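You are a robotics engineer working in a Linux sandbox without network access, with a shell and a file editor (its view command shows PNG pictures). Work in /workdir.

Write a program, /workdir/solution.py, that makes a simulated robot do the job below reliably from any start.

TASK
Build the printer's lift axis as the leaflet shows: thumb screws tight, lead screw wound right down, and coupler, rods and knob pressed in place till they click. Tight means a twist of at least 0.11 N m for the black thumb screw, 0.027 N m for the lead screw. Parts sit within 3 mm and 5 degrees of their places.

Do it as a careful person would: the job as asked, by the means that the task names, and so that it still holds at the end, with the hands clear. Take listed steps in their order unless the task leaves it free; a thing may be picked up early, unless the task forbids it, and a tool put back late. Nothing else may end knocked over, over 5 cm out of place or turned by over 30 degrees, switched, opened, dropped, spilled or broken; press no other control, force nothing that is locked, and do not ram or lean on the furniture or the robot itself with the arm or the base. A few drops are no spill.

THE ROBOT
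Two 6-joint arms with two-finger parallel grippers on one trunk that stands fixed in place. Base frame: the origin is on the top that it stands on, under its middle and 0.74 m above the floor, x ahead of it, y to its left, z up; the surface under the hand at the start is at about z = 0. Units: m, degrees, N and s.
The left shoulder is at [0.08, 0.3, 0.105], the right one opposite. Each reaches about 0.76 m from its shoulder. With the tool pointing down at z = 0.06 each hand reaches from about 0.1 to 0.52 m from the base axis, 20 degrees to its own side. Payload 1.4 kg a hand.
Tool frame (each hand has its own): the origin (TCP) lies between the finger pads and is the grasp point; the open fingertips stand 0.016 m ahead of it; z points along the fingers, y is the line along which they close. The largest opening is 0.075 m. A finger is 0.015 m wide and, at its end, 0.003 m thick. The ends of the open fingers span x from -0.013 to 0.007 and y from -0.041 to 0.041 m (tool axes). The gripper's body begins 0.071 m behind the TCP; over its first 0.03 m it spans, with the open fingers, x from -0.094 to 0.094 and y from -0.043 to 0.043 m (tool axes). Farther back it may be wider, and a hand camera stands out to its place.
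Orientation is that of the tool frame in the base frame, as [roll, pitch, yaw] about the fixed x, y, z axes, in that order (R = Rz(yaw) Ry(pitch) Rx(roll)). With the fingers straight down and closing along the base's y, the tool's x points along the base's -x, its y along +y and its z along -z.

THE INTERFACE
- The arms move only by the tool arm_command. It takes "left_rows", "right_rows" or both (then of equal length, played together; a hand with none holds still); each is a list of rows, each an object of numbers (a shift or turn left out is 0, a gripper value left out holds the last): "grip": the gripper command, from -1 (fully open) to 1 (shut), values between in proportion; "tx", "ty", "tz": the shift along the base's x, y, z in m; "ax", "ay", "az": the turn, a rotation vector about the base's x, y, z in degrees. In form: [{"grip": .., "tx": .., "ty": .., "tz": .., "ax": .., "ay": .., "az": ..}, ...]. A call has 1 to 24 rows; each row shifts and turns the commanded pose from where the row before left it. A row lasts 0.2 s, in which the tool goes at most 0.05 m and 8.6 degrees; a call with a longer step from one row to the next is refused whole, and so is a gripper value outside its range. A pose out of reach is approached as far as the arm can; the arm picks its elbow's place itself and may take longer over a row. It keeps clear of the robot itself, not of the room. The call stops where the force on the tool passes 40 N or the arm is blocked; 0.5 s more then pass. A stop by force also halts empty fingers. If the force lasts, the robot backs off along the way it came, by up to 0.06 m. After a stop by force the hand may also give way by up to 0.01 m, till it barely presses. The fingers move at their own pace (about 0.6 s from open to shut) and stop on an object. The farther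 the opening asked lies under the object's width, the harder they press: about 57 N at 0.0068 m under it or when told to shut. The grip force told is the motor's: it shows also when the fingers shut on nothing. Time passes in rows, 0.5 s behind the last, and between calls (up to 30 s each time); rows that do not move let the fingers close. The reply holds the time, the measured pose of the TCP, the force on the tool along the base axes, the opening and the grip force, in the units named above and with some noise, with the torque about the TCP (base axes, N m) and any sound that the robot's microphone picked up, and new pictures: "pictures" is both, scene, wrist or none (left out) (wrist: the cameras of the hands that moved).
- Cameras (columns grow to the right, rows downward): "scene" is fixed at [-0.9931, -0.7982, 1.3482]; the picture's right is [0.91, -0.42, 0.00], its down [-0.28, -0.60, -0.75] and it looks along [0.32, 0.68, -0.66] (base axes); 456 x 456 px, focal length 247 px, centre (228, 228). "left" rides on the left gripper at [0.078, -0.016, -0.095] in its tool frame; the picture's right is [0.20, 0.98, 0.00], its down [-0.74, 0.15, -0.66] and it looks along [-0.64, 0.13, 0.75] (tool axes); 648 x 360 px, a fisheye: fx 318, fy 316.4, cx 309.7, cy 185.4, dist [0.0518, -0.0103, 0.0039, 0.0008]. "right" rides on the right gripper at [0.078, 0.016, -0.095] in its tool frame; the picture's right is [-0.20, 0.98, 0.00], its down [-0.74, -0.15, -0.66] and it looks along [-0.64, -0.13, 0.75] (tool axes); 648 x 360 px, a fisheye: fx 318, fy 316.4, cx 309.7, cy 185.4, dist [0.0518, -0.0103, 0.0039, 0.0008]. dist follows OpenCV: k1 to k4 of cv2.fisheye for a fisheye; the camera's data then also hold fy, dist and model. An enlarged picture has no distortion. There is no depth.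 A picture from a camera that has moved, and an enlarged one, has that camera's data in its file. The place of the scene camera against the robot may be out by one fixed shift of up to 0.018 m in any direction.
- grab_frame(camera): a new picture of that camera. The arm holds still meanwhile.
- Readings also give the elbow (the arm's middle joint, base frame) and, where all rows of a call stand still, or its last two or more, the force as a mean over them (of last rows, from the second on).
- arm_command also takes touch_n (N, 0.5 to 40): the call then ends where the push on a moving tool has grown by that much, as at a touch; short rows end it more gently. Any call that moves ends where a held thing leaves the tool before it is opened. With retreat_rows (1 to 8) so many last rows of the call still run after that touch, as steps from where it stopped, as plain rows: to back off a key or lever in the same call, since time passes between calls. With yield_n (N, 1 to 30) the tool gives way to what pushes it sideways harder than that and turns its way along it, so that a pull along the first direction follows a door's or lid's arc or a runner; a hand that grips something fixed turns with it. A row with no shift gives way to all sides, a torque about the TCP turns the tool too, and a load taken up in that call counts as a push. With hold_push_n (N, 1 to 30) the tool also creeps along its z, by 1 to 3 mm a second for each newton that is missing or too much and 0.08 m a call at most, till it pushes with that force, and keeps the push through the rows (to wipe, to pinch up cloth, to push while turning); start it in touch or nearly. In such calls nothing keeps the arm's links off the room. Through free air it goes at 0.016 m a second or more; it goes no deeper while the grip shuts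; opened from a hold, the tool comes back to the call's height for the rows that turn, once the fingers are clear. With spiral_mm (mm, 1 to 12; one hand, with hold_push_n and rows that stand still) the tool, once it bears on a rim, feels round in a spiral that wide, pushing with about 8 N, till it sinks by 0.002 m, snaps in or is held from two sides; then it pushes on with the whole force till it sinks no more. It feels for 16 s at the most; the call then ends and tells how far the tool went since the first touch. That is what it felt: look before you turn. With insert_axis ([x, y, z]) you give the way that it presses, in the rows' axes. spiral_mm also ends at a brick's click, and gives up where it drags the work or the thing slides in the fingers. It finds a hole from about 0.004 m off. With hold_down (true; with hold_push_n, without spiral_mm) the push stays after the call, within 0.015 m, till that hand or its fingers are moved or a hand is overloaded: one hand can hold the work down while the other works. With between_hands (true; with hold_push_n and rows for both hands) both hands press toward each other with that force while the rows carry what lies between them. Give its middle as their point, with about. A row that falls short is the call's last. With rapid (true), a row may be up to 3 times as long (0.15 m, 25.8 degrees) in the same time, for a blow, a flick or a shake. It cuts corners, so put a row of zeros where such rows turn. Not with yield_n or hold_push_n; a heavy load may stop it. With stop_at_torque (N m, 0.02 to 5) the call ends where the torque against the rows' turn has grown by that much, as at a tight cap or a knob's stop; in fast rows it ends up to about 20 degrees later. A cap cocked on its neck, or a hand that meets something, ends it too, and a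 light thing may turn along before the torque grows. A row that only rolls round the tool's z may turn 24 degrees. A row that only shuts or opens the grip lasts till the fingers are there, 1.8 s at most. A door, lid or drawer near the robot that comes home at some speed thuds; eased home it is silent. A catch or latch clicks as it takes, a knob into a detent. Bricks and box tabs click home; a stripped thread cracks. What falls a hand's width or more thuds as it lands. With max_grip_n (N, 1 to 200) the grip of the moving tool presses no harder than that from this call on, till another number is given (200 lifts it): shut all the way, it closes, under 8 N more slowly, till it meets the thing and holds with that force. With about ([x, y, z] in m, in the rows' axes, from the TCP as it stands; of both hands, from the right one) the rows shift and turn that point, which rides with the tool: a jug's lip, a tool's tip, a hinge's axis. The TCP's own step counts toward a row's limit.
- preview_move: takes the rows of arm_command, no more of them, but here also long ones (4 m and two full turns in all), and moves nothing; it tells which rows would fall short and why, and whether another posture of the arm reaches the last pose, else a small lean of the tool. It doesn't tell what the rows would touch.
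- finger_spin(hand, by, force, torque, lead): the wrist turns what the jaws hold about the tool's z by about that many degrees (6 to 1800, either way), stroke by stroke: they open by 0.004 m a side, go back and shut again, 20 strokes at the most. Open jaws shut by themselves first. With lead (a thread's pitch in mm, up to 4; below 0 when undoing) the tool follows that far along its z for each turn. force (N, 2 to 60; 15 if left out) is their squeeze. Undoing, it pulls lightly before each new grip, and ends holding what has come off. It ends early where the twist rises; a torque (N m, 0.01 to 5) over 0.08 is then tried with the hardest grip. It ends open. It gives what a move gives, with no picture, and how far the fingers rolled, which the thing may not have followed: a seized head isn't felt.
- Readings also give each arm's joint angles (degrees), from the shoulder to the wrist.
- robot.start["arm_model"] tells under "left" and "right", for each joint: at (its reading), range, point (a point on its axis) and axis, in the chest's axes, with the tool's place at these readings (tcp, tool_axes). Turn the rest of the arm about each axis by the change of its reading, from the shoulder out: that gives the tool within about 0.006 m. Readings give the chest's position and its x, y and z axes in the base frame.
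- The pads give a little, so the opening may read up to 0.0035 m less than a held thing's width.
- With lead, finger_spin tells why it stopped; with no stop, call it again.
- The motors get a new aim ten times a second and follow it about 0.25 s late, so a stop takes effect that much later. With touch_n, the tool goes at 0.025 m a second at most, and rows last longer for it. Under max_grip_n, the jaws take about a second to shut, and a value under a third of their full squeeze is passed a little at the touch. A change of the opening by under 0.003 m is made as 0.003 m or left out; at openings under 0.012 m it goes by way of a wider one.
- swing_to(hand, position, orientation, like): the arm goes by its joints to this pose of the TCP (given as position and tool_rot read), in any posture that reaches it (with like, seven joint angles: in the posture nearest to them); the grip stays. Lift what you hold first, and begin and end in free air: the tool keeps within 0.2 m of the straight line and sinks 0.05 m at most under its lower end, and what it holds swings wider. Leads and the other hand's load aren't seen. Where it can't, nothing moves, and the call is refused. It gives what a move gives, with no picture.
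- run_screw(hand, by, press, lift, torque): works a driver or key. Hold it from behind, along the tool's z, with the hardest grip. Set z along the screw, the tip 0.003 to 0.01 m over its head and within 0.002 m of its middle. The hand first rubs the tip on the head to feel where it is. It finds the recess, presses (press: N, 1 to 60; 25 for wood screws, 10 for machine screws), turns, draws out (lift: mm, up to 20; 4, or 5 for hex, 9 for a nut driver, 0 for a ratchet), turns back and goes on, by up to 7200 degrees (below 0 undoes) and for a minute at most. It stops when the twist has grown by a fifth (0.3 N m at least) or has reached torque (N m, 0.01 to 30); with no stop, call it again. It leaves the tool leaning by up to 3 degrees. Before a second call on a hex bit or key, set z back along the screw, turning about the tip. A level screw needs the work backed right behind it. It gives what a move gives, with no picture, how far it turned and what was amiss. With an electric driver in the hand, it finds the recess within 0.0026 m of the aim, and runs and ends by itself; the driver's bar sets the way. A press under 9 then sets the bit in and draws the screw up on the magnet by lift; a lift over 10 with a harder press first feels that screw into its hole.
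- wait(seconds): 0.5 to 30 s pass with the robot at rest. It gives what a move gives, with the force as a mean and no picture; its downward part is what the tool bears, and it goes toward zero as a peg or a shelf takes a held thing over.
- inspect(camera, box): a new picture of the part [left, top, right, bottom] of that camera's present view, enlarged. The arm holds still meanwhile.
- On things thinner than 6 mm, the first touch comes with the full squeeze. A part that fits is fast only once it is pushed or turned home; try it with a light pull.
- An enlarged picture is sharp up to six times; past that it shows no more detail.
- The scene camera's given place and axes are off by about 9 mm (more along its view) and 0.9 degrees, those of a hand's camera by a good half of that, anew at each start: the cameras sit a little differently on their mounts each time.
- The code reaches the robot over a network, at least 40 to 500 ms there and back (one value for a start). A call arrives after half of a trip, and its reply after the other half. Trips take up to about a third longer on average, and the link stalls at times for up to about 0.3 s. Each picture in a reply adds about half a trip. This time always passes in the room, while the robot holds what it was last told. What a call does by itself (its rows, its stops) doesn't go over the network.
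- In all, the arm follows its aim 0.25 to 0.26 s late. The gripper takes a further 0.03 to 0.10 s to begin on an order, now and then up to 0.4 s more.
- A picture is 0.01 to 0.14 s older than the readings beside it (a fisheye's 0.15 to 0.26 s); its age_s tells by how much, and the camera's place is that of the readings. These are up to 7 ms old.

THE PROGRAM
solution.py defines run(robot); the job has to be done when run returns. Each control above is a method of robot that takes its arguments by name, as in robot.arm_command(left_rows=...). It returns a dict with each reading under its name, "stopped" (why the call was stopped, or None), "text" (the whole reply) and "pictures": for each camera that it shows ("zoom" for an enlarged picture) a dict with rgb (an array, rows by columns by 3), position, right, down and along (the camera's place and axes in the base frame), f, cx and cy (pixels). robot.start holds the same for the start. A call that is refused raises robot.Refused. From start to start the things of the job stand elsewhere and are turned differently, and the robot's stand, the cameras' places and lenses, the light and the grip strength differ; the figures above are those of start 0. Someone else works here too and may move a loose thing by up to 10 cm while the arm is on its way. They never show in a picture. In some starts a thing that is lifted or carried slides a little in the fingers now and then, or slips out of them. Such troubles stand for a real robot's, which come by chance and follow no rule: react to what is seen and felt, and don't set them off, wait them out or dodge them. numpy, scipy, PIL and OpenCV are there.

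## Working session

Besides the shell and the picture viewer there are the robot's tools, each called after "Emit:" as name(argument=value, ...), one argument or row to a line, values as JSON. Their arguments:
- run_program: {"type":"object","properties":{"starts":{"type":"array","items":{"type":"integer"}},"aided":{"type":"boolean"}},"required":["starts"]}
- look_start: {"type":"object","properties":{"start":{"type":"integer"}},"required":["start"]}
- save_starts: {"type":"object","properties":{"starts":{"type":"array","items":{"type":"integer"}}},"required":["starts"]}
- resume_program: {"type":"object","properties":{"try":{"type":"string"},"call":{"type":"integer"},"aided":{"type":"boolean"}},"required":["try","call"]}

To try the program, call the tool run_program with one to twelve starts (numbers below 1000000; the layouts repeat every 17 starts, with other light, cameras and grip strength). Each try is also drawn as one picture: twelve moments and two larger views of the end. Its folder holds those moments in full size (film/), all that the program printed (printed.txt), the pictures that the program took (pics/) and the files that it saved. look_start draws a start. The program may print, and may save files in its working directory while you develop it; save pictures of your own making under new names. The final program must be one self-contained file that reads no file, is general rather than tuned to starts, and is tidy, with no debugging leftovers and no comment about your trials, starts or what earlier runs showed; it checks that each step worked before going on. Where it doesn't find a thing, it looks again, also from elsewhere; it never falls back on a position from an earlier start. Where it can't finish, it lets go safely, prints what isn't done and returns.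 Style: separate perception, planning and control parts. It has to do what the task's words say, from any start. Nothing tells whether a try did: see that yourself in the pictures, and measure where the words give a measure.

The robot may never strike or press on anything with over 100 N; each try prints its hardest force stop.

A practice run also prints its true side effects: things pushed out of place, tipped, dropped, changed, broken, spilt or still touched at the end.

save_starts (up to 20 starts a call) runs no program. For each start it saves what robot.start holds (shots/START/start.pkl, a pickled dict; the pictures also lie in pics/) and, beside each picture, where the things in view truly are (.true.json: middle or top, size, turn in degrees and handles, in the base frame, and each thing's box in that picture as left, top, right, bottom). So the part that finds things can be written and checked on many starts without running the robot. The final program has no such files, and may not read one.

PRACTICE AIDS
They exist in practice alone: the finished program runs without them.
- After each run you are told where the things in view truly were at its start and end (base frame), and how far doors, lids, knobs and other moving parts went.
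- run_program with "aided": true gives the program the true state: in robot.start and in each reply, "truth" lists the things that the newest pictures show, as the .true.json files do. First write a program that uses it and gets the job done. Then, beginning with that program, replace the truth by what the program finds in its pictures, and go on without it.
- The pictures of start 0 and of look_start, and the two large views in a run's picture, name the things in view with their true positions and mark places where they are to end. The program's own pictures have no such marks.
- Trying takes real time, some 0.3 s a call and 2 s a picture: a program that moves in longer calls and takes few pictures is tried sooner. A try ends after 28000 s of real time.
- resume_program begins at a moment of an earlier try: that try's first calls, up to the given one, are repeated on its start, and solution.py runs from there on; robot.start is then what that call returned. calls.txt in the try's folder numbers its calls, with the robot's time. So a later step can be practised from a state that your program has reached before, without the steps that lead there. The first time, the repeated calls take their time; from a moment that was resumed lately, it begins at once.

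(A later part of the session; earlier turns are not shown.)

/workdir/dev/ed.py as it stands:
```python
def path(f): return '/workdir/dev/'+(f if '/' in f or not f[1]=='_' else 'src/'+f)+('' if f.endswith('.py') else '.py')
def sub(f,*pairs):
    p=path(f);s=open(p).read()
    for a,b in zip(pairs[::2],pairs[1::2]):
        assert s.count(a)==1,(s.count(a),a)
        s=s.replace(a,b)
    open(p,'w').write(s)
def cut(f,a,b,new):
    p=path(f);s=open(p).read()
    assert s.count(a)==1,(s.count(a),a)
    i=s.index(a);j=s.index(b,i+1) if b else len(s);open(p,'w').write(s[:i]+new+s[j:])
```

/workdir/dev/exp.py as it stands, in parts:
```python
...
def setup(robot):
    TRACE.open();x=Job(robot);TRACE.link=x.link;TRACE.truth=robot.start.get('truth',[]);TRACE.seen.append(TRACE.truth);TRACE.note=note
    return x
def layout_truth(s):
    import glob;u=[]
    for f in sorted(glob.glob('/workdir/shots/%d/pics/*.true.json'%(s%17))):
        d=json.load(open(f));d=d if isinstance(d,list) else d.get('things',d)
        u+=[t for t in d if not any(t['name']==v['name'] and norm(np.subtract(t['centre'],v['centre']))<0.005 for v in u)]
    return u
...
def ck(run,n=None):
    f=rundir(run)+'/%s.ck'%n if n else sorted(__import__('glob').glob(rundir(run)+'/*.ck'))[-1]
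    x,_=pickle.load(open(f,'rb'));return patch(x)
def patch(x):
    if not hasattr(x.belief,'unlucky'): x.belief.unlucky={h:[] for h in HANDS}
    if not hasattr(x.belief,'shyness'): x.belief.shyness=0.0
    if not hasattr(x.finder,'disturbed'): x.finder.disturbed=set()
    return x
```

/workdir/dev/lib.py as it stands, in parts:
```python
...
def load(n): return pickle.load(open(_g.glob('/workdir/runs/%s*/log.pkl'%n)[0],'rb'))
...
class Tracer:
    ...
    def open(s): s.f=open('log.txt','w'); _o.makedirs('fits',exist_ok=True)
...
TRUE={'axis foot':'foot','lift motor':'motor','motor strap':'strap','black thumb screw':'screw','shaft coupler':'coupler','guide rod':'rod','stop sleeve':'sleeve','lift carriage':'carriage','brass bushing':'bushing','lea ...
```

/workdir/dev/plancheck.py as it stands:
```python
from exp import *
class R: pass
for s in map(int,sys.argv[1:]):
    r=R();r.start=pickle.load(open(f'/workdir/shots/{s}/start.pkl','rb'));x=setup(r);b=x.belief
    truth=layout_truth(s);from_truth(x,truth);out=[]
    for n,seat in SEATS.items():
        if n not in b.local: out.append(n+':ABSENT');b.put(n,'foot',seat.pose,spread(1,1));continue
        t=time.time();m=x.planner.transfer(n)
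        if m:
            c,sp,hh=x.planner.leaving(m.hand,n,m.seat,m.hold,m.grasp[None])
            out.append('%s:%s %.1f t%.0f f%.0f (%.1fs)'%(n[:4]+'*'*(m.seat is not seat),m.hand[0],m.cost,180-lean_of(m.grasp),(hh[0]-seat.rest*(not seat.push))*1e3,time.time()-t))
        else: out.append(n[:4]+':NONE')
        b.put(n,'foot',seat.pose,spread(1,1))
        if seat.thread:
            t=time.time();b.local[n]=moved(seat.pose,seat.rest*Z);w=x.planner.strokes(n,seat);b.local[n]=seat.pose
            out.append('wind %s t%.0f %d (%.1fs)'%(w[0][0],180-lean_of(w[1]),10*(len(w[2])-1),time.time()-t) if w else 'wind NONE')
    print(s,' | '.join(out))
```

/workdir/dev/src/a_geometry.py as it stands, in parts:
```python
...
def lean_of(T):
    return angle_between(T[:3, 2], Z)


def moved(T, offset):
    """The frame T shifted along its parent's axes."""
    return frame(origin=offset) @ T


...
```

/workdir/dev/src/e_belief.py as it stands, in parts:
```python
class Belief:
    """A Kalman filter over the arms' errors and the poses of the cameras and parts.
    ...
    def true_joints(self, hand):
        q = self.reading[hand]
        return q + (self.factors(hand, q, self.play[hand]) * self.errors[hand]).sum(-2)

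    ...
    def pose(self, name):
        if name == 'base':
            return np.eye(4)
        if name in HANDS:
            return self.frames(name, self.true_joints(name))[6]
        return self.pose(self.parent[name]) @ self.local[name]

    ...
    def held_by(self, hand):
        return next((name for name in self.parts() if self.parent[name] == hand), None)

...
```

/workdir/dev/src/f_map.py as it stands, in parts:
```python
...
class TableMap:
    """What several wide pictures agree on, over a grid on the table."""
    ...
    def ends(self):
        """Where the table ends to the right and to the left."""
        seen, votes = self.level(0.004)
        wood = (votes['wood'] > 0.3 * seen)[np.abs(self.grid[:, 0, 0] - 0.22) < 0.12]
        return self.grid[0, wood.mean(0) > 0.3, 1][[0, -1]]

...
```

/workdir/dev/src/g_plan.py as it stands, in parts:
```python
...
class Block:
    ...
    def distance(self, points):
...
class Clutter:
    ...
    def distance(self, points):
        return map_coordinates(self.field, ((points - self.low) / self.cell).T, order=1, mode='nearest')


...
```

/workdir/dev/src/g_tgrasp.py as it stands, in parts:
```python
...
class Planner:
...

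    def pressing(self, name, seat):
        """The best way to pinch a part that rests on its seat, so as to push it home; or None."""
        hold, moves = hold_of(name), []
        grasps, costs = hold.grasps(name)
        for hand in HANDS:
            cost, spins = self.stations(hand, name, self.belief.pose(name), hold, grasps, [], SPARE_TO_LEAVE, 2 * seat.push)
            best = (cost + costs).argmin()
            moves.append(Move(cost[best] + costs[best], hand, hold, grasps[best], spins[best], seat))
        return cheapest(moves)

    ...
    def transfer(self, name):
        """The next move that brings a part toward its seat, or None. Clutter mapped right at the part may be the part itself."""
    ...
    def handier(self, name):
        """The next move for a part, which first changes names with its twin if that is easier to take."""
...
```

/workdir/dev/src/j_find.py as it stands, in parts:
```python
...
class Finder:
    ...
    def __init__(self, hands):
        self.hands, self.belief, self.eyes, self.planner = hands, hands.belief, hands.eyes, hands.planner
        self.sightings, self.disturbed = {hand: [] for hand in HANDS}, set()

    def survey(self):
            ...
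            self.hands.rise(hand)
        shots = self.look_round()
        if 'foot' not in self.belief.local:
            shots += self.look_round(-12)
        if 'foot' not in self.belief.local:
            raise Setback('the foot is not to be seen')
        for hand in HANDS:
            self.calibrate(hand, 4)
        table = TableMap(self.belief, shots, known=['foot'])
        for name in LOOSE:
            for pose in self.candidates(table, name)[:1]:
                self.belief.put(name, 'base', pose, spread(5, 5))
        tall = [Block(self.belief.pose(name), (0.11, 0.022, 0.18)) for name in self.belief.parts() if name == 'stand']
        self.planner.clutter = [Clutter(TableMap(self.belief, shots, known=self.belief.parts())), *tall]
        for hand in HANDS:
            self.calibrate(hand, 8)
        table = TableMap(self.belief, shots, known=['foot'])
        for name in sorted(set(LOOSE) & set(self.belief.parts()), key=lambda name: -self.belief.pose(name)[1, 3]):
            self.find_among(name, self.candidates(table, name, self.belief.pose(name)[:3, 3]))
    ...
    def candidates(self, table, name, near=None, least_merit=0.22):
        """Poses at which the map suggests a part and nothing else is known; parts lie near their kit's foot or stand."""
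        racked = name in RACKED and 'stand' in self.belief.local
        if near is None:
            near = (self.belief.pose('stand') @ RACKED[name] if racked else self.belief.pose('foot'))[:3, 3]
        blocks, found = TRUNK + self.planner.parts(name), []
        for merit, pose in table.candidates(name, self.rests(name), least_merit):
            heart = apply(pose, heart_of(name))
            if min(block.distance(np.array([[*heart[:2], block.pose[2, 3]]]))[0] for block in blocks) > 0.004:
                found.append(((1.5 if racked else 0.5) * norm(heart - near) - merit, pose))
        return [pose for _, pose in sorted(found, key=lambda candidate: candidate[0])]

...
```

```bash
cd /workdir/dev && cat > e1.py <<'E'
from ed import *
sub('j_find',"self.sightings, self.disturbed = {hand: [] for hand in HANDS}, set()","self.sightings, self.disturbed, self.table_ends = {hand: [] for hand in HANDS}, set(), (-np.inf, np.inf)",
"""        table = TableMap(self.belief, shots, known=['foot'])
        for name in sorted(""","""        table = TableMap(self.belief, shots, known=['foot'])
        self.table_ends = table.ends()
        for name in sorted(""",
"""            if min(block.distance(np.array([[*heart[:2], block.pose[2, 3]]]))[0] for block in blocks) > 0.004:
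""","""            room = min(block.distance(np.array([[*heart[:2], block.pose[2, 3]]]))[0] for block in blocks)
            if room > 0.004 and self.table_ends[0] < heart[1] < self.table_ends[1]:
""")
sub('./exp',"    return x\nE" if 0 else "    if not hasattr(x.finder,'disturbed'): x.finder.disturbed=set()\n","    if not hasattr(x.finder,'disturbed'): x.finder.disturbed=set()\n    if not hasattr(x.finder,'table_ends'): x.finder.table_ends=(-9,9)\n")
E
python3 e1.py; ls -d ../runs/*/log.pkl | tr '\n' ' '; du -sh ../runs; df -h /workdir | tail -1
```

```text
../runs/005_start0/log.pkl ../runs/007_start8/log.pkl ../runs/008_start13/log.pkl ../runs/008_start15/log.pkl ../runs/008_start3/log.pkl ../runs/008_start6/log.pkl ../runs/009_start0/log.pkl ../runs/009_start8/log.pkl ../runs/014_start3/log.pkl ../runs/015_start3/log.pkl ../runs/021_start0/log.pkl ../runs/021_start1/log.pkl ../runs/021_start2/log.pkl ../runs/022_start10/log.pkl ../runs/022_start3/log.pkl ../runs/024_start10/log.pkl ../runs/024_start3/log.pkl ../runs/025_start1/log.pkl ../runs/025_start11/log.pkl ../runs/025_start3/log.pkl ../runs/025_start4/log.pkl ../runs/028_start12/log.pkl ../runs/028_start16/log.pkl ../runs/028_start3/log.pkl ../runs/028_start5/log.pkl ../runs/028_start6/log.pkl ../runs/034_start0/log.pkl ../runs/034_start16/log.pkl ../runs/034_start6/log.pkl ../runs/034_start7/log.pkl ../runs/036_start16/log.pkl ../runs/036_start3/log.pkl ../runs/036_start6/log.pkl ../runs/036_start7/log.pkl ../runs/042_start16/log.pkl ../runs/042_start6/log.pkl ../runs/042_start7/log.pkl ../runs/042_start8/log.pkl 9.6G	../runs
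/dev/vda        252G   12G   71G  14% /
```

```bash
cd /workdir/dev && cat > t1.py <<'E'
from exp import *
import glob
for r in ['021_start0','021_start1','021_start2','024_start10','025_start11','025_start4','028_start12','028_start5','036_start3','042_start16','042_start6','042_start7','042_start8']:
    try:
        d=load(r);b=Belief();b.__dict__.update(d['b'])
        t=TableMap(b,d['shots'],known=['foot']);s=int(r.split('start')[1])
        tr=[u for u in layout_truth(s) if u['name'] in TRUE]
        print(r,t.ends(),'parts y',min(u['centre'][1] for u in tr),max(u['centre'][1] for u in tr))
    except Exception as e: print(r,'ERR',e)
E
python3 t1.py
```

```text
021_start0 ERR 'dict' object has no attribute 'hand'
021_start1 ERR 'dict' object has no attribute 'hand'
021_start2 ERR 'dict' object has no attribute 'hand'
024_start10 [-0.48    0.6175] parts y -0.375 0.171
025_start11 [-0.43    0.6175] parts y -0.254 0.32
025_start4 [-0.43    0.6175] parts y -0.27 0.254
028_start12 [-0.48    0.6175] parts y -0.348 0.241
028_start5 [-0.5775  0.6175] parts y -0.494 0.144
036_start3 [-0.48    0.6175] parts y -0.354 0.181
042_start16 [-0.38    0.6175] parts y -0.259 0.378
042_start6 [-0.4775  0.6175] parts y -0.344 0.273
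042_start7 [-0.53    0.6175] parts y -0.371 0.204
042_start8 [-0.38    0.6175] parts y -0.276 0.368
```

```bash
cd /workdir/dev && cat > t1.py <<'E'
from exp import *
x=ck('042_start6','1010');print([s[0] for s in x.steps][:2]);b=x.belief
print({h:b.true_joints(h).round() for h in HANDS},[ (h,b.held_by(h)) for h in HANDS])
x=ck('042_start16','0117');print([s[0] for s in x.steps][:2]);t=time.time()
m=x.planner.transfer('motor');print(m and (m.hand,m.cost,m.hold.width,m.seat.pose[:3,3],180-lean_of(m.grasp)),time.time()-t)
x=ck('042_start8','0215');print([s[0] for s in x.steps][:2]);t=time.time()
print([x.belief.pose(n)[:3,3] for n in ('screw 1','screw 2')])
m=x.planner.handier('screw 1');print(m and (m.hand,m.cost,m.hold.width,m.seat.pose[:3,3],180-lean_of(m.grasp)),time.time()-t)
print([x.belief.pose(n)[:3,3] for n in ('screw 1','screw 2')])
E
python3 t1.py; W=200 ./lg 042_start6 '^\[1010' | head -30
```

```text
['fit the bushing 2', 'fit the lead screw']
{'left': array([-75.,   8.,  87.,  66.,  -0.,  -5.]), 'right': array([125., -40., 122.,  81.,  29., -26.])} [('left', None), ('right', None)]
['fit the motor', 'fit the strap']
('left', np.float64(2.870295541443859), 0.005, array([0.19, 0.21, 0.  ]), 0.0) 1.090709924697876
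['fit the screw 1', 'fit the screw 2']
[array([ 0.5631, -0.2   ,  0.0082]), array([ 0.5599, -0.1804,  0.0081])]
('right', np.float64(13.710823996996293), 0.0048, array([ 0.445 , -0.2735,  0.0082]), 104.24989633397388) 3.18990159034729
[array([ 0.5631, -0.2   ,  0.0082]), array([ 0.5599, -0.1804,  0.0081])]awk: warning: escape sequence `\[' treated as plain `['
awk: cmd. line:1: (FILENAME=/workdir/runs/042_start6/log.txt FNR=1) fatal: invalid regexp: unbalanced [: /^[1010/
```

```bash
cd /workdir/dev && sed -i 's/        b.put(n,.foot.,seat.pose,spread(1,1))\n        if seat.thread/XX/' plancheck.py && python3 - <<'E'
s=open('plancheck.py').read()
if 'pressing' not in s:
    s=s.replace("        if seat.thread:\n","        if n=='bushing 2':\n            for k in ('bushing 1','bushing 2'): b.local[k]=moved(SEATS[k].pose,0.015*Z)\n            m=x.planner.pressing('carriage',SEATS['carriage']);out.append('STIR '+('%s %.1f t%.0f'%(m.hand[0],m.cost,180-lean_of(m.grasp)) if m else 'NONE'))\n            for k in ('bushing 1','bushing 2'): b.local[k]=SEATS[k].pose\n        if seat.thread:\n")
open('plancheck.py','w').write(s)
E
(python3 plancheck.py 0 1 2 3 4 5 6 7 8 > /tmp/p1.txt 2>&1 &  python3 plancheck.py 9 10 11 12 13 14 15 16 > /tmp/p2.txt 2>&1; wait); cat /tmp/p1.txt /tmp/p2.txt | sed -E 's/ \([0-9.]+s\)//g; s/ f0//g'
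```

```text
0 moto:l 1.2 t10 | strap:ABSENT | scre:r 7.4 t70 | wind r t0 240 | scre:r 6.9 t70 | wind l t0 180 | coup*:r 9.2 t105 | rod :r 1.0 t10 | rod :r 0.9 t10 | slee:r 4.6 t26 f10 | slee:r 3.9 t32 | carr*:r 22.5 t0 | bush:r 1.3 t20 | bushing 2:ABSENT | lead:r 1.4 t20 | wind l t20 110 | top *:r 22.4 t0 | knob:l 2.5 t26
1 moto:r 0.7 t0 | stra:l 0.9 t0 | scre:r 0.9 t10 | wind l t0 240 | scre:r 6.4 t70 | wind l t0 240 | coup:l 6.8 t60 | rod :r 1.3 t10 | rod :r 1.6 t20 | slee:r 4.3 t26 | slee:l 5.1 t32 f24 | carr:r 3.3 t20 f10 | bush:l 1.3 t20 | bush:l 1.4 t20 | STIR r 2.0 t26 | lead:r 2.0 t26 | wind l t20 120 | top :r 2.8 t26 | knob:l 2.6 t26
2 moto:r 0.6 t0 | stra:r 1.5 t0 | scre:r 0.5 t0 | wind r t0 240 | scre:r 6.3 t44 | wind r t0 240 | coup*:l 8.8 t90 | rod :r 1.1 t10 | rod :r 0.9 t10 | slee:r 5.3 t32 f24 | sleeve 2:ABSENT | carr:r 2.9 t20 f10 | bush:r 1.5 t20 | bushing 2:ABSENT | lead:r 1.4 t20 | wind r t20 120 | top :r 2.2 t20 | knob:r 3.1 t32
3 moto:l 0.8 t0 | stra:l 1.0 t0 | scre:r 0.6 t0 | wind r t0 230 | scre:r 7.0 t70 | wind r t0 240 | coup*:r 8.4 t90 | rod :r 1.1 t10 | rod :r 1.1 t10 | slee:r 4.3 t32 | slee:r 3.7 t26 | carr:r 3.4 t20 f10 | bush:r 1.3 t20 | bushing 2:ABSENT | lead:r 1.4 t20 | wind r t20 130 | top :r 3.2 t26 | knob:r 2.4 t26
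4 moto:l 0.6 t0 | stra:l 0.9 t0 | scre:r 4.3 t32 | wind l t0 230 | scre:r 6.3 t55 | wind l t0 230 | coupler:ABSENT | rod :r 1.2 t10 | rod :r 0.9 t10 | slee:l 4.1 t32 | sleeve 2:ABSENT | carr:l 3.4 t20 f10 | bush:l 1.3 t20 | bushing 2:ABSENT | lead:r 1.5 t20 | wind l t20 130 | top :l 3.5 t32 | knob:l 2.4 t26
5 moto:r 0.6 t0 | strap:ABSENT | scre:r 6.5 t60 | wind r t0 220 | scre:r 5.9 t50 | wind r t0 230 | coup:r 5.8 t44 | rod :r 0.9 t10 | rod :r 0.9 t10 | slee:r 3.8 t32 | slee:r 4.0 t32 | carr*:r 5.8 t0 | bush:r 1.3 t20 | bush:r 2.1 t26 | STIR r 2.1 t26 | lead:r 1.4 t20 | wind r t26 140 | top :r 4.0 t32 | knob:r 2.4 t26
6 moto:l 0.6 t0 | stra:l 1.0 t0 | scre*:r 7.3 t80 f-5 | wind l t0 230 | scre*:r 7.4 t90 f-5 | wind r t0 240 | coup:r 5.5 t44 | rod :r 1.1 t10 | rod :r 1.1 t10 | slee:r 5.0 t32 f24 | sleeve 2:ABSENT | carr:r 5.6 t32 f5 | bush:r 1.8 t26 | bushing 2:ABSENT | lead:r 1.4 t20 | wind r t26 130 | top :l 2.7 t26 | knob:l 2.6 t26
7 moto:l 1.9 t20 | stra:r 1.3 t10 | scre*:r 7.4 t80 f-5 | wind l t0 230 | scre*:r 7.2 t90 f-5 | wind r t0 240 | coupler:ABSENT | rod :r 1.1 t10 | rod :r 0.9 t10 | slee:r 5.0 t32 f24 | sleeve 2:ABSENT | carr:r 3.4 t20 f10 | bush:r 1.8 t20 | bushing 2:ABSENT | lead:r 1.4 t20 | wind r t20 120 | top :l 2.4 t26 | knob:r 2.5 t26
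8 moto:l 0.7 t0 | stra:l 1.2 t0 | scre*:r 7.1 t90 f-5 | wind l t0 230 | scre*:r 7.0 t90 f-5 | wind l t0 230 | coup:l 5.9 t44 | rod :r 1.6 t20 | rod :r 1.5 t10 | slee:r 3.6 t26 | sleeve 2:ABSENT | carr:r 3.2 t20 f10 | bush:r 1.3 t20 | bush:l 1.6 t20 | STIR r 2.1 t26 | lead:r 1.5 t20 | wind r t38 140 | top :r 2.9 t26 | knob:r 2.4 t26
9 moto:r 0.6 t0 | strap:ABSENT | scre:r 7.0 t70 | wind r t20 210 | screw 2:ABSENT | coup:l 6.8 t55 | rod :r 0.9 t10 | rod :r 0.9 t10 | sleeve 1:ABSENT | sleeve 2:ABSENT | carr:r 5.1 t20 f16 | bush:r 1.3 t20 | bushing 2:ABSENT | lead:r 1.4 t20 | wind r t26 140 | top :r 2.1 t20 | knob:r 3.1 t32
10 motor:ABSENT | stra:l 1.4 t10 | scre*:r 7.0 t90 f-5 | wind l t10 200 | scre:r 6.5 t55 | wind l t0 230 | coup:r 5.8 t44 | rod :r 0.8 t10 | rod :r 0.9 t10 | slee:r 4.3 t32 | slee:r 3.5 t26 | carr:r 3.0 t20 f10 | bushing 1:ABSENT | bushing 2:ABSENT | lead:r 1.4 t20 | wind r t26 140 | top *:r 4.7 t0 | knob:r 2.4 t26
11 moto:l 1.3 t10 | stra:l 1.5 t10 | scre:r 0.5 t0 | wind r t0 240 | scre:r 0.5 t0 | wind r t32 180 | coup:l 6.9 t60 | rod :r 0.9 t10 | rod :r 0.9 t10 | slee:l 4.1 t32 | sleeve 2:ABSENT | carr:r 3.0 t20 f10 | bushing 1:ABSENT | bushing 2:ABSENT | lead:r 1.4 t20 | wind r t20 130 | top :r 2.8 t26 | knob:r 2.4 t26
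12 moto:l 1.9 t20 | strap:ABSENT | scre*:r 6.9 t90 f-5 | wind r t0 230 | scre*:r 7.6 t80 f-5 | wind r t0 230 | coup:l 6.2 t50 | rod :r 1.1 t10 | rod :r 1.1 t10 | slee:r 3.9 t26 | slee:l 4.3 t32 | carr:r 4.1 t26 | bush:r 1.8 t26 | bushing 2:ABSENT | lead:r 1.4 t20 | wind r t20 130 | top :r 5.1 t32 | knob:r 2.4 t26
13 moto:l 0.7 t0 | strap:ABSENT | scre*:r 7.5 t105 f-5 | wind l t0 230 | scre*:r 6.9 t80 f-5 | wind r t0 240 | coup*:l 12.0 t135 | rod :r 1.2 t10 | rod :r 1.0 t10 | slee:r 4.9 t32 f10 | slee:r 3.8 t26 | carr*:r 6.1 t10 | bush:r 1.3 t20 | bush:l 1.4 t20 | STIR r 2.0 t26 | lead:r 1.4 t20 | wind r t20 130 | top :r 2.2 t20 | knob:r 2.4 t26
14 moto:r 0.8 t0 | stra*:l 3.3 t0 | scre*:r 9.9 t90 f-5 | wind r t0 230 | scre:r 6.2 t44 | wind r t0 240 | coupler:ABSENT | rod :r 1.5 t20 | rod :r 1.2 t10 | slee:r 4.3 t32 | slee:r 5.0 t32 f24 | carr:r 3.0 t20 f10 | bush:r 1.8 t26 | bush:r 4.6 t44 | STIR r 2.0 t26 | lead:r 1.5 t20 | wind r t20 130 | top :r 2.2 t20 | knob*:l 5.1 t10
15 moto:r 0.6 t0 | stra:l 1.3 t0 | scre:l 6.1 t50 | wind r t0 240 | scre:r 6.1 t44 | wind l t0 230 | coup:l 6.3 t55 | rod :r 1.1 t10 | rod :r 1.0 t10 | slee:l 5.0 t32 f24 | sleeve 2:ABSENT | carr:l 6.0 t32 f5 | bush:r 1.4 t20 | bush:l 1.3 t20 | STIR r 2.0 t26 | lead:r 1.4 t20 | wind r t26 130 | top :r 2.1 t20 | knob:l 2.5 t26
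16 motor:ABSENT | stra:l 1.1 t0 | scre:r 7.1 t70 | wind l t0 230 | scre*:r 6.9 t80 f-5 | wind l t0 240 | coup:l 7.6 t70 | rod :r 1.6 t20 | rod :r 1.6 t20 | slee:l 4.5 t32 | slee:l 4.4 t32 | carr:r 5.1 t32 f5 | bush:l 1.3 t20 | bush:l 1.3 t20 | STIR r 2.1 t26 | lead:r 2.0 t26 | wind l t20 130 | top :r 4.6 t38 | knob:l 4.0 t38
```

```bash
cd /workdir/dev && grep STEP ../runs/042_start7/log.txt | cut -c1-70; ls -la --time-style=full-iso ../runs/042_start7/*.ck | awk '{print $7,$9}' | sed -n '1p;$p'; free -m
```

```text
[0 0] STEP find the parts cpu 1 rss 110 
[120 213] STEP turn the foot into reach cpu 33 rss 488 foot [0.175, -0
[120 213] STEP fit the motor cpu 34 rss 488 foot [0.175, -0.089] -66 |
[149 259] STEP fit the strap cpu 35 rss 548 foot [0.175, -0.089] -66 |
[193 317] STEP fit the screw 1 cpu 37 rss 548 foot [0.175, -0.089] -66
[259 425] STEP fit the screw 2 cpu 46 rss 549 foot [0.175, -0.089] -66
[322 522] STEP run screw 1 in cpu 55 rss 550 foot [0.175, -0.088] -66 
[417 744] STEP tighten screw 2 cpu 57 rss 782 foot [0.174, -0.089] -66
[546 1026] STEP tighten screw 1 cpu 60 rss 782 foot [0.178, -0.087] -6
[591 1095] STEP fit the coupler cpu 61 rss 785 foot [0.176, -0.087] -6
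[628 1150] STEP fit the rod 1 cpu 63 rss 785 foot [0.177, -0.087] -64 
[673 1207] STEP fit the rod 2 cpu 64 rss 785 foot [0.177, -0.087] -64 
[707 1252] STEP fit the sleeve 1 cpu 65 rss 785 foot [0.177, -0.087] -
[737 1296] STEP fit the sleeve 2 cpu 67 rss 785 foot [0.177, -0.087] -
[817 1398] STEP fit the carriage cpu 71 rss 785 foot [0.177, -0.087] -
[845 1437] STEP fit the bushing 1 cpu 72 rss 785 foot [0.177, -0.087] 
[2406 3320] STEP fit the bushing 2 cpu 92 rss 785 foot [0.177, -0.087]
[2438 3375] STEP fit the lead screw cpu 97 rss 785 foot [0.177, -0.087
[2501 3449] STEP wind the lead screw down cpu 99 rss 785 foot [0.177, 
[2604 3660] STEP fit the top block cpu 101 rss 785 foot [0.177, -0.087
[2655 3725] STEP fit the knob cpu 102 rss 785 foot [0.177, -0.087] -64
21:31:57.023010107 ../runs/042_start7/0000.ck
22:21:51.643136415 ../runs/042_start7/2655.ck
               total        used        free      shared  buff/cache   available
Mem:            3984         352        2795          13        1079        3632
Swap:              0           0           0
```

```bash
cd /workdir/dev && cat src/f_eyes*
```

```text
def picture_pose(picture):
    axes = np.array([picture['right'], picture['down'], picture['along']], float).T
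    return frame(Rotation.from_matrix(axes).as_matrix(), picture['position'])


def table_tint(rgb):
    """The tones of the table's wood under a camera's colour cast."""
    tones = tones_of(cv2.blur(rgb, (5, 5)))[::4, ::4].reshape(-1, 3)
    wood = (tones[:, 0] > 0.05) & (tones[:, 0] < 0.45) & (tones[:, 1] < -0.25) & (tones[:, 1] > -0.8) & (tones[:, 2] > 3.8)
    return np.median(tones[wood, :2], 0) if wood.sum() > 50 else np.array([0.22, -0.45])


# A finger's silhouette as its camera sees it: ends (x, y from the pad, z) in mm, side, samples.
FINGER_EDGES = [((4.9, 3.12, 15.1), (4.9, 7.54, -9.3), 1, 18), ((4.9, 7.54, -9.3), (4.9, 23.6, -47.7), 1, 26),
                ((4.9, 23.6, -47.7), (4.9, 23.4, -56.0), 1, 4), ((3.9, 0, 16.6), (-7.1, 0, 16.6), -1, 8),
                ((-7.1, 0, 16.6), (-36.4, 1.7, -14.4), -1, 22), ((-36.4, 1.7, -14.4), (-57.5, 3.0, -39.4), -1, 12)]


def finger_outline(opening, T):
    points, tangents, inside_first = [], [], []
    for side in (1, -1):
        for *ends, outward, count in FINGER_EDGES:
            a, b = ((np.array(end) * MM + [0, opening / 2, 0]) * [1, side, 1] for end in ends)
            p, t = along_line(a, b, norm(b - a) / count)
            across = np.cross(apply(T, p), t @ T[:3, :3].T) @ T[:3, :3]
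            points.append(p)
            tangents.append(t)
            inside_first.append(across[:, 1] * side * outward > 0)
    first = np.concatenate(inside_first)
    return Outline(np.vstack(points), np.vstack(tangents), np.where(first, 'dark', ''),
                   np.where(first, '', 'dark'), np.zeros(len(first)), np.ones(len(first)))


class Shot:
    """A wide picture with the readings of both arms at that time."""

    def __init__(self, hand, view, belief, link):
        self.hand, self.view = hand, view
        self.readings = {side: (belief.reading[side].copy(), belief.play[side].copy(), link.opening(side)) for side in HANDS}


def ring_strengths(view, face, radii):
    """How plain an edge runs round the middle of a flat face, at each of these radii."""
    around, across = np.radians(np.arange(0, 360, 6)), np.arange(-0.6, 0.61, 0.15) * MM
    radius = np.add.outer(radii, across).reshape(-1, 1)
    points = np.stack(np.broadcast_arrays(radius * np.cos(around), radius * np.sin(around), 0.0), -1)
    light = np.log(view.sample(view.project(apply(face, points))) + 12).reshape(len(radii), len(across), -1, 3)
    return np.percentile(np.linalg.norm(light[:, 4:] - light[:, :-4], axis=-1).max(1), 40, axis=1)


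def ripple_strengths(view, pose, heights, bodies):
    """How plain the ripple of the lead screw's thread is at these heights along it; NaN where it is hidden."""
    around = np.radians(heading(inverse(pose)[:3, 3]) + np.arange(-50, 51, 10))[:, None]
    points = apply(pose, np.stack(np.broadcast_arrays(3.8 * MM * np.cos(around), 3.8 * MM * np.sin(around), heights), -1))
    pixels, window = view.project(points), (int(round(RIPPLE / (heights[1] - heights[0]))), 1)
    wave = np.log(view.sample(pixels).mean(-1) + 10) * np.exp(2j * np.pi * heights / RIPPLE)
    strength = np.hypot(*(cv2.blur(cv2.blur(part, window), window) for part in (wave.real.copy(), wave.imag.copy())))
    seen = trace(bodies, unit(points.reshape(-1, 3)))[0].reshape(wave.shape) > np.linalg.norm(points, axis=-1) - 0.002
    seen = cv2.erode((seen & view.holds(pixels)).astype(np.uint8), np.ones((3, 2 * window[0])))
    return np.where(seen.sum(0) > 2, (strength * seen).sum(0) / np.maximum(seen.sum(0), 1), np.nan)


LEAST_SAMPLES = 18


class Eyes:
    """Takes pictures with the hands' cameras and measures things in them."""

    def __init__(self, link, belief):
        self.link, self.belief = link, belief
        self.tint, self.lens = {}, {}
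        for hand in HANDS:
            picture = link.robot.start['pictures'][hand]
            self.tint[hand] = table_tint(picture['rgb'])
            self.lens[hand] = View(picture, self.tint[hand])
            mount = inverse(link.read_pose(hand)) @ picture_pose(picture)
            belief.put(camera_of(hand), hand, mount, spread(4, 0.45))
            belief.constrain('base', hand, link.read_pose(hand), np.linalg.inv(spread(9, 90)))

    def wide(self, hand):
        return View(self.link.picture(hand), self.tint[hand])

    def shot(self, hand):
        return Shot(hand, self.wide(hand), self.belief, self.link)

    def close(self, hand, points):
        """An enlarged picture that holds these points of the camera's frame, or None."""
        lens = self.lens[hand]
        pixels = lens.project(points)
        low, high = pixels.min(0) - 4, pixels.max(0) + 4
        grow = np.maximum(0, np.maximum(54, 0.7 * (high - low).max()) - (high - low)) / 2
        low, high = np.maximum(low - grow, 0), np.minimum(high + grow, [lens.width, lens.height])
        if (high - low).min() < 20 or (points[:, 2] < 0.02).all():
            return None
        return View(self.link.picture(hand, [int(v) for v in (*low, *high)]), self.tint[hand])

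    def surroundings(self, hand, name):
        """The other parts near a part, and the fingers, in a camera's frame."""
        to_camera = inverse(self.belief.pose(camera_of(hand)))
        centre = apply(to_camera @ self.belief.pose(name), middle_of(name))
        reach = norm(np.subtract(*bounds(shape_of(name)))) / 2
        others = []
        for other in self.belief.parts():
            if other != name:
                T = to_camera @ self.belief.pose(other)
                at = apply(T, middle_of(other))
                apart = norm(at - unit(centre) * np.clip(at @ unit(centre), 0, norm(centre) + 0.1))
                if apart < reach + norm(np.subtract(*bounds(shape_of(other)))) / 2:
                    others.append((shape_of(other), T))
        return others, [(finger_bodies(self.link.opening(h)), to_camera @ self.belief.pose(h)) for h in HANDS]

    def outliner(self, hand, name):
        solids, around = shape_of(name), self.surroundings(hand, name)
        spacing = np.clip(norm(np.subtract(*bounds(solids))) / 45, 0.001, 0.0035)
        return lambda T: visible_outline(solids, T, spacing, *around)

    def fit(self, hand, name, view, outline_at, least_support):
        guess, J, prior = self.belief.relative(camera_of(hand), name)
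        prior = 1.004 * prior + spread(0.08, 0.06)
        fit = fit_edges(view, outline_at, guess, prior, roughness_of(name))
        twist = to_twist(inverse(guess) @ fit.pose)
        surprise = float(np.sqrt(twist @ np.linalg.solve(prior, twist)))
        if kind_of(name) == 'screw' and self.belief.parent[name] == 'base':
            least_support = max(least_support, 0.66)
        good = fit.support >= least_support and surprise < 7 if fit.samples >= LEAST_SAMPLES else None
        TRACE('fit', hand=hand, name=name, view=view, outline_at=outline_at, guess=guess, prior=prior, fit=fit, surprise=surprise, good=good)
        if good:
            cap = np.linalg.solve(np.eye(6) + fit.information @ (0.004 * prior), fit.information)
            self.belief.absorb(J, prior, twist, cap)
        return good

    def framed(self, hand, name, points=None):
        """An enlarged picture of the place where a part, or these points of it, should be."""
        T, _, covariance = self.belief.relative(camera_of(hand), name)
        margin = min(0.04, 0.004 + 2 * np.sqrt(np.trace(covariance[:3, :3]) / 2))
        points = corners_of(shape_of(name)) if points is None else points
        return self.close(hand, (apply(T, points)[:, None] + margin * np.vstack([np.eye(3), -np.eye(3)])).reshape(-1, 3))

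    def measure(self, hand, name, view=None, least_support=0.45):
        """Looks at a part where it should be; tells whether it is there, or None if that place is hidden."""
        outline_at, T = self.outliner(hand, name), self.belief.relative(camera_of(hand), name)[0]
        outline = outline_at(T)
        in_view = edge_motion(view or self.lens[hand], outline, T)[3]
        if in_view.sum() < LEAST_SAMPLES:
            return None
        view = view or self.framed(hand, name, outline.points[in_view])
        return view and self.fit(hand, name, view, outline_at, least_support)

    def track(self, hands, name, doubts):
        """Measures a part that may have moved by one of these growing amounts."""
        self.belief.loosen(name, doubts[0])
        results = [self.measure(hand, name) for hand in hands]
        if True in results or False not in results:
            return True in results or None
        return any(self.hunt(hands, name, doubt) for doubt in doubts[1:])

    def hunt(self, hands, name, doubt):
        """Fits a part from many poses within a doubt, in all the cameras, and keeps the best."""
        before = self.belief.snapshot()
        self.belief.loosen(name, doubt)
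        views = [(hand, self.framed(hand, name), self.outliner(hand, name)) for hand in hands]
        views = [view for view in views if view[1]]
        self.belief.go_back(before)
        sizes, axes = np.linalg.eigh(doubt)
        draws = np.random.default_rng(0).standard_normal((30, 6)) * np.linspace(0, 1.3, 30)[:, None] ** 0.5
        trials = []
        for draw, (hand, view, outline_at) in zip(draws, itertools.cycle(views)):
            pose = self.belief.relative(camera_of(hand), name)[0]
            fit = self.trial(hand, name, view, outline_at, from_twist(axes @ (np.sqrt(np.abs(sizes)) * draw)), doubt / 4)
            trials.append((fit.merit(), inverse(pose) @ fit.pose, hand))
        for merit, change, first in sorted(trials, key=lambda trial: -trial[0])[:3]:
            TRACE('hunt', name=name, merit=merit, change=(to_twist(change) * [1e3, 1e3, 1e3, 57.3, 57.3, 57.3]).round(1))
            before = self.belief.snapshot()
            self.belief.reframe(name, change)
            self.belief.loosen(name, doubt / 4)
            results = [self.measure(hand, name, view, 0.5) for hand, view, _ in sorted(views, key=lambda view: view[0] != first)]
            if merit > 0.5 and True in results and (False not in results or merit > 0.65):
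                return True
            self.belief.go_back(before)
        return False

    def trial(self, hand, name, view, outline_at, change, doubt):
        """Fits a part as if it stood changed from where the belief has it, and leaves the belief as it is."""
        pose, _, covariance = self.belief.relative(camera_of(hand), name)
        return fit_edges(view, outline_at, pose @ change, carried(inverse(change), covariance) + doubt, roughness_of(name))

    def identify(self, hand, name, rests, least_support):
        """Finds in which of some ways a part rests, where the belief holds only the spot under its heart."""
        spot, reach = self.belief.relative(camera_of(hand), name)[0], reach_of(name) + 0.008
        tallest = max(apply(rest, corners_of(shape_of(name)))[:, 2].max() for rest in rests)
        view = self.close(hand, apply(spot, np.array(list(itertools.product((-1, 1), (-1, 1), (0, 1)))) * [reach, reach, tallest]))
        if view is None:
            return False
        outline_at = self.outliner(hand, name)
        trials = self.resting_trials(hand, name, view, outline_at, rests, [(0, 0)])
        if 0.2 < trials[0][0] < 0.85 and reach < 0.04:
            trials += self.resting_trials(hand, name, view, outline_at, rests, np.array([(9, 0), (-9, 0), (0, 9), (0, -9)]) * MM)
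            trials.sort(key=lambda trial: -trial[0])
        if 0.2 < trials[0][0] < 0.65 and len(rests) > 1:
            trials += self.leaning_trials(hand, name, view, outline_at, [change for _, change, _ in trials[:5]])
        TRACE('identify', name=name, merits=sorted([(round(t[0], 2), round(lean_of(t[1])), round(yaw_of(t[1]))) for t in trials])[::-1][:4])
        _, change, doubt = max(trials, key=lambda trial: trial[0])
        self.belief.reframe(name, change)
        self.belief.loosen(name, doubt)
        return self.measure(hand, name, view=view, least_support=least_support)

    def resting_trials(self, hand, name, view, outline_at, rests, offsets):
        """Fits of a part in these ways of resting, begun so far from its spot: merit, pose and doubt, best first."""
        spot, trials = self.belief.relative(camera_of(hand), name)[0], []
        for rest, offset in itertools.product(rests, offsets):
            yaws = yaws_of(name, rest, 30)
            doubt = carried(inverse(rest), spread(0.1, [0.1, 0.1, 13 if len(yaws) > 1 else 0.1]))
            doubt += spread(0.1, [0.1, 2 * is_lying(rest) + 0.1, 0.1], heart_of(name))
            for yaw in yaws:
                fit = self.trial(hand, name, view, outline_at, on_table(*offset, yaw) @ rest, doubt)
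                found = inverse(spot) @ fit.pose
                place = apply(found, heart_of(name))[:2] * any(offset)
                turned = yaw_of(found @ inverse(rest)) if len(yaws) > 1 else 0.0
                trials.append((fit.merit() - 0.06 * (lean_of(rest) > 150), on_table(*place, turned) @ rest, doubt / 3))
        return sorted(trials, key=lambda trial: -trial[0])

    def leaning_trials(self, hand, name, view, outline_at, changes):
        """Fits of a part that may be propped up on something, near these ways of resting."""
        spot, heart, trials = self.belief.relative(camera_of(hand), name)[0], shift(*heart_of(name)), []
        for change, tip in itertools.product(changes, ((X, 14), (X, -14), (Y, 14), (Y, -14))):
            guess = shift(z=0.004) @ change @ heart @ frame(change[:3, :3].T @ turn(*tip)[:3, :3] @ change[:3, :3]) @ inverse(heart)
            fit = self.trial(hand, name, view, outline_at, guess, spread(3, 8, heart_of(name)))
            if fit.merit() > 0.62:
                trials.append((fit.merit() - 0.12, inverse(spot) @ fit.pose, spread(2, 3, heart_of(name))))
        return trials

    def orient_stand(self, hand, view, holes):
        """Turns the stand in the belief so that its wide holes lie at the end where the rods are."""
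        stand, fingers = self.belief.relative(camera_of(hand), 'stand')[0], self.surroundings(hand, 'stand')[1]
        outline_at = lambda T: visible_outline(shape_of('rod'), T, 0.003, [(shape_of('stand'), stand)], fingers)
        ways = [np.eye(4), turn(Z, 180)]
        fits = [[fit_edges(view, outline_at, stand @ way @ hole, LOOSE_IN_HOLE) for hole in holes] for way in ways]
        TRACE('orient', merits=[[(round(fit.support, 2), fit.samples) for fit in these] for these in fits])
        self.belief.reframe('stand', ways[int(np.argmax([sum((fit.support - 0.35) * fit.samples for fit in these) for these in fits]))])

    def read_bore(self, hand, name):
        """Looks into an end of the coupler: whether its wide bore is at the upper end of its frame; None if unclear."""
        pose, length = self.belief.relative(camera_of(hand), name)[0], top_of(name)[2]
        eye = inverse(pose)[:3, 3]
        face = pose @ shift(z=length * (eye[2] > 0))
        view = abs(unit(inverse(face)[:3, 3])[2]) > 0.3 and self.framed(hand, name)
        if not view:
            return None
        narrow, wide = ring_strengths(view, face, np.array([3.5, 5.0]) * MM)
        TRACE('bore', narrow=narrow, wide=wide, angle=angle_between(inverse(face)[:3, 3], Z))
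        if max(narrow, wide) < 0.17 or 0.45 < wide / narrow < 0.8:
            return None
        return bool((wide > 0.6 * narrow) == (eye[2] > 0))

    def read_thread(self, hand, name, heights):
        """The strength of the thread's ripple at heights along the lead screw, or None."""
        view, (others, fingers) = self.framed(hand, name, np.outer(heights[::50], Z)), self.surroundings(hand, name)
        return view and ripple_strengths(view, self.belief.relative(camera_of(hand), name)[0], heights, others + fingers)

    def thread_rise(self, hand, name):
        """How much higher the lead screw's thread ends than the belief has it; None if that can't be seen."""
        rises = np.arange(-0.016, 0.04, 0.0001)
        strength = self.read_thread(hand, name, THREAD_END + rises)
        if strength is None or np.isfinite(strength).sum() < 200:
            return None
        level = 0.4 * np.nanpercentile(strength, 88)
        end = int(np.cumsum(np.nan_to_num(np.clip(strength / level - 1, -1, 1))).argmax())
        below, above = strength[max(0, end - 60):end - 10], strength[end + 15:end + 65]
        TRACE('thread', rise=rises[end] * 1e3, level=level, below=below.mean(), above=above.mean())
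        return rises[end] if len(below) == len(above) == 50 and below.mean() > 3 * above.mean() else None

    def thread_is_low(self, hand, name):
        """Whether the lead screw's thread lies at the lower end of its frame; None if unclear."""
        strength = self.read_thread(hand, name, np.arange(0, top_of(name)[2], 0.0001))
        low, high = (np.nan, np.nan) if strength is None else (strength[50:350].mean(), strength[-350:-50].mean())
        return bool(low > high) if max(low, high) > 2.5 * min(low, high) else None

    def teal_patches(self, hand, view):
        """Rays to the teal patches of a wide picture that are as large as the foot, largest first."""
        teal = likeness('teal', view.tones(cv2.blur(view.smooth, (3, 3)))) > 0.5
        _, _, stats, centres = cv2.connectedComponentsWithStats(teal.astype(np.uint8))
        camera, rays = self.belief.pose(camera_of(hand)), view.rays(centres[1:])
        falling = -rays @ camera[2, :3]
        distances = (camera[2, 3] - 0.02) / np.maximum(falling, 1e-3)
        areas = stats[1:, 4] * (distances / view.focal[0]) ** 2 * (falling > 0.5)
        return [rays[i] * distances[i] for i in np.argsort(-areas)[:2] if 0.003 < areas[i] < 0.02]

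    def spot_foot(self, hand, view):
        """Finds the foot in a wide picture while the arm's errors are not yet known."""
        camera = camera_of(hand)
        for patch in self.teal_patches(hand, view):
            before, new = self.belief.snapshot(), 'foot' not in self.belief.local
            if new:
                self.belief.put('foot', 'base', shift(*apply(self.belief.pose(camera), patch)[:2]), spread([80, 80, 0.1], 0.05))
            T = self.belief.relative(camera, 'foot')[0]
            sight, miss = unit(patch @ T[:3, :3]), unit(patch) * norm(apply(T, 0.02 * Z)) - apply(T, 0.02 * Z)
            if norm(miss) < 0.09:
                across = np.zeros((6, 6))
                across[:3, :3] = (np.eye(3) - np.outer(sight, sight)) / 0.005 ** 2
                self.belief.constrain(camera, 'foot', moved(T, miss), across)
                if self.identify(hand, 'foot', [np.eye(4)], 0.62) if new else self.measure(hand, 'foot', least_support=0.62):
                    return True
            self.belief.go_back(before)
        return False

    def measure_fingers(self, hand):
        opening = self.link.opening(hand)
        T = inverse(self.belief.local[camera_of(hand)])
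        view = self.close(hand, apply(T, finger_outline(opening, T).points * [1, 1.15, 1] + [0, 0, 0.006]))
        return self.fit(hand, hand, view, lambda T: finger_outline(opening, T), 0.5)
```

```bash
cd /workdir/dev && cat src/e_belief* && sed -n 1,60p src/d_edges*
```

```text
class Belief:
    """A Kalman filter over the arms' errors and the poses of the cameras and parts.

    Each frame rides on a parent: the base, a hand or another part. An arm moves as if its stand
    were a little off its place, and a joint's true angle is its reading plus an offset, a sag under
    weight, its play, and a rest that changes with posture.
    """

    JOINT_ERRORS = np.array([[1.5, 0.6, 0.6, 3.5, 3.5, 3.5], [0.0, 0.04, 0.06, 0.3, 0.4, 0.3],
                             [0.06, 0.03, 0.03, 0.05, 0.06, 0.06], [0.06, 0.04, 0.04, 0.07, 0.08, 0.1]])
    USUAL_ERRORS = np.array([np.zeros(6), [0.0, 0.06, 0.06, 0.45, 0.6, 0.2],
                             [-0.13, -0.02, -0.01, -0.02, -0.03, -0.05], np.zeros(6)])

    def __init__(self):
        self.covariance = np.zeros((0, 0))
        self.slots, self.parent, self.local = {}, {}, {}
        self.errors, self.reading, self.play, self.load = {}, {}, {}, {}
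        self.unlucky, self.shyness = {hand: [] for hand in HANDS}, 0.0
        for hand in HANDS:
            self.allot(hand, np.diag(self.JOINT_ERRORS.ravel() ** 2))
            self.errors[hand] = self.USUAL_ERRORS.copy()
            self.put(hand + ' stand', 'base', shift(*shoulder(hand)) @ turn(Y, -0.7), spread([16, 6, 6], [0.6, 0.7, 0.1]))
            self.play[hand], self.load[hand] = np.zeros(6), 0.0

    def allot(self, name, covariance):
        if name not in self.slots:
            size = len(self.covariance)
            self.slots[name] = slice(size, size + len(covariance))
            self.covariance = np.pad(self.covariance, (0, len(covariance)))
        slot = self.slots[name]
        self.covariance[slot, :] = self.covariance[:, slot] = 0
        self.covariance[slot, slot] = covariance

    def put(self, name, parent, pose, covariance):
        self.allot(name, covariance)
        self.parent[name], self.local[name] = parent, pose

    def loosen(self, name, covariance):
        self.covariance[self.slots[name], self.slots[name]] += covariance

    def note_joints(self, hand, q, play=None):
        change = q - self.reading.get(hand, q)
        self.reading[hand] = q
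        self.play[hand] = played(self.play[hand], change) if play is None else play
        kept = np.exp(-max(0.0, norm(change) - 0.2) / 60)
        rest = slice(self.slots[hand].stop - 6, self.slots[hand].stop)
        self.errors[hand][3] *= kept
        self.covariance[rest, :] *= kept
        self.covariance[:, rest] *= kept
        self.covariance[rest, rest] += (1 - kept ** 2) * np.diag(self.JOINT_ERRORS[3] ** 2)

    def factors(self, hand, q, play):
        ones = np.ones(np.shape(q))
        return np.stack([ones, gravity_torques(chain(hand, q), self.load[hand]), ones * play, ones], -2)

    def true_joints(self, hand):
        q = self.reading[hand]
        return q + (self.factors(hand, q, self.play[hand]) * self.errors[hand]).sum(-2)

    def readings_for(self, hand, q, play=0.0):
        """What the joints read when they truly stand at q."""
        near = q - self.errors[hand][0]
        return q - (self.factors(hand, near, play) * self.errors[hand]).sum(-2)

    def camera_then(self, hand, q, play):
        """Where a hand's camera stood at earlier readings, by all that is known now."""
        true = q + (self.factors(hand, q, play) * self.errors[hand])[:3].sum(0)
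        return self.frames(hand, true)[6] @ self.local[camera_of(hand)], self.links(hand, true)

    def stand(self, hand):
        """Carries the arm from its drawn place to its true one."""
        return self.local[hand + ' stand'] @ shift(*-shoulder(hand))

    def frames(self, hand, q):
        return self.stand(hand) @ chain(hand, q)

    def links(self, hand, q):
        """Frames of the arm's bodies, which lead from the drawn shoulder to the true tool."""
        tool = self.frames(hand, q)[..., 6, :, :]
        drawn = solve_joints(hand, tool)
        frames = chain(hand, np.where(np.isnan(drawn).any(-1, keepdims=True), q, drawn))
        frames[..., 6, :, :] = tool
        return frames

    def solve(self, hand, poses):
        return solve_joints(hand, inverse(self.stand(hand)) @ poses)

    def locate(self, name):
        """A frame's pose in the base frame, and how the filter's state moves it."""
        if name == 'base':
            return np.eye(4), np.zeros((6, len(self.covariance)))
        if name in HANDS:
            frames, J = self.frames(name, self.true_joints(name)), self.locate(name + ' stand')[1]
            factors = np.radians(self.factors(name, self.reading[name], self.play[name]))
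            J[:, self.slots[name]] = np.hstack([joint_twists(frames) * f for f in factors])
            return frames[6], J
        T, J = self.locate(self.parent[name])
        T = T @ self.local[name]
        J[:, self.slots[name]] += adjoint(T)
        return T, J

    def pose(self, name):
        if name == 'base':
            return np.eye(4)
        if name in HANDS:
            return self.frames(name, self.true_joints(name))[6]
        return self.pose(self.parent[name]) @ self.local[name]

    def relative(self, a, b):
        """The pose of b in a, with its Jacobian and covariance as a twist in b's axes."""
        (Ta, Ja), (Tb, Jb) = self.locate(a), self.locate(b)
        J = adjoint(inverse(Tb)) @ (Jb - Ja)
        return inverse(Ta) @ Tb, J, J @ self.covariance @ J.T

    def reframe(self, name, change):
        """Moves a frame by a known change in its own axes."""
        self.local[name], slot, carry = self.local[name] @ change, self.slots[name], adjoint(inverse(change))
        self.covariance[slot, :] = carry @ self.covariance[slot, :]
        self.covariance[:, slot] = self.covariance[:, slot] @ carry.T

    def snapshot(self):
        return copy.deepcopy(vars(self))

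    def go_back(self, snapshot):
        vars(self).update(snapshot)

    def forget(self, name):
        self.parent.pop(name, None)
        self.local.pop(name, None)

    def swap(self, a, b):
        for table in (self.slots, self.parent, self.local):
            table[a], table[b] = table[b], table[a]

    def parts(self):
        return [name for name in self.local if kind_of(name) in SHAPES]

    def held_by(self, hand):
        return next((name for name in self.parts() if self.parent[name] == hand), None)

    def hang(self, name, parent):
        """From now on the frame rides on another parent."""
        self.local[name], J, _ = self.relative(parent, name)
        self.parent[name] = parent
        change = np.eye(len(self.covariance))
        change[self.slots[name]] = J
        self.covariance = change @ self.covariance @ change.T

    def absorb(self, J, prior, twist, information):
        """Takes in a relative pose that evidence has moved by twist from a prior of that spread."""
        cross = self.covariance @ J.T
        step = cross @ np.linalg.solve(prior, twist)
        self.covariance -= cross @ np.linalg.solve(np.eye(6) + information @ prior, information) @ cross.T
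        self.covariance = (self.covariance + self.covariance.T) / 2
        for name, slot in self.slots.items():
            if name in HANDS:
                self.errors[name] = self.errors[name] + step[slot].reshape(4, 6)
            elif name in self.local:
                self.local[name] = self.local[name] @ from_twist(step[slot])

    def constrain(self, a, b, pose, information):
        """Takes in that b stands at this pose in a."""
        T, J, prior = self.relative(a, b)
        prior = prior + spread(0.01, 0.01)
        gain = prior @ np.linalg.solve(np.eye(6) + information @ prior, information)
        self.absorb(J, prior, gain @ to_twist(inverse(T) @ pose), information)


def played(play, change):
    """Where the links lie within their play, from -1 to 1, after the motors turn by change."""
    return np.clip(play + np.sign(change) * np.maximum(np.abs(change) - 0.05, 0) / 0.15, -1, 1)


# ======================================================================================
# Perception
# ======================================================================================

class View:
    """A picture with its lens; points are given in the camera's own axes."""

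    def __init__(self, picture, table_tint):
        self.rgb = np.ascontiguousarray(picture['rgb'])
        self.height, self.width = self.rgb.shape[:2]
        self.focal = np.array([picture['f'], picture.get('fy', picture['f'])], float)
        self.centre = np.array([picture['cx'], picture['cy']], float) - 0.5
        self.dist = picture.get('dist') if picture.get('model') == 'fisheye' else None
        self.table_tint = table_tint
        self.smooth = cv2.GaussianBlur(self.rgb.astype(np.float32), (0, 0), 0.8)

    def bend(self, angle):
        k, a2 = self.dist, angle * angle
        return angle * (1 + a2 * (k[0] + a2 * (k[1] + a2 * (k[2] + a2 * k[3]))))

    def project(self, points):
        points = np.asarray(points, float)
        if self.dist is None:
            return self.centre + self.focal * points[..., :2] / np.maximum(points[..., 2:], 1e-4)
        r = np.maximum(np.linalg.norm(points[..., :2], axis=-1, keepdims=True), 1e-9)
        return self.centre + self.focal * points[..., :2] / r * self.bend(np.arctan2(r, points[..., 2:]))

    def rays(self, pixels):
        xy = (np.asarray(pixels, float) - self.centre) / self.focal
        if self.dist is None:
            return unit(np.concatenate([xy, np.ones_like(xy[..., :1])], -1))
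        r = np.maximum(np.linalg.norm(xy, axis=-1, keepdims=True), 1e-9)
        angle = r.copy()
        for _ in range(6):
            angle = angle * r / self.bend(angle)
        return np.concatenate([xy / r * np.sin(angle), np.cos(angle)], -1)

    def holds(self, pixels, border=3):
        return ((pixels >= border) & (pixels < np.array([self.width, self.height]) - 1 - border)).all(-1)

    def sample(self, pixels):
        pixels = pixels.astype(np.float32)
        return cv2.remap(self.smooth, pixels[..., 0], pixels[..., 1], cv2.INTER_LINEAR,
                         borderMode=cv2.BORDER_REPLICATE)

    def tones(self, rgb):
        """Redness and blueness against the table's wood, and the logarithm of brightness."""
        return tones_of(rgb) - np.r_[self.table_tint, 0.0]


def tones_of(rgb):
    log = np.log(np.asarray(rgb, np.float32) + 4)
    return np.stack([log[..., 0] - log[..., 1], log[..., 2] - log[..., 1], log.mean(-1)], -1)


def step(value, width):
    return 0.5 + 0.5 * np.tanh(value / width)
```

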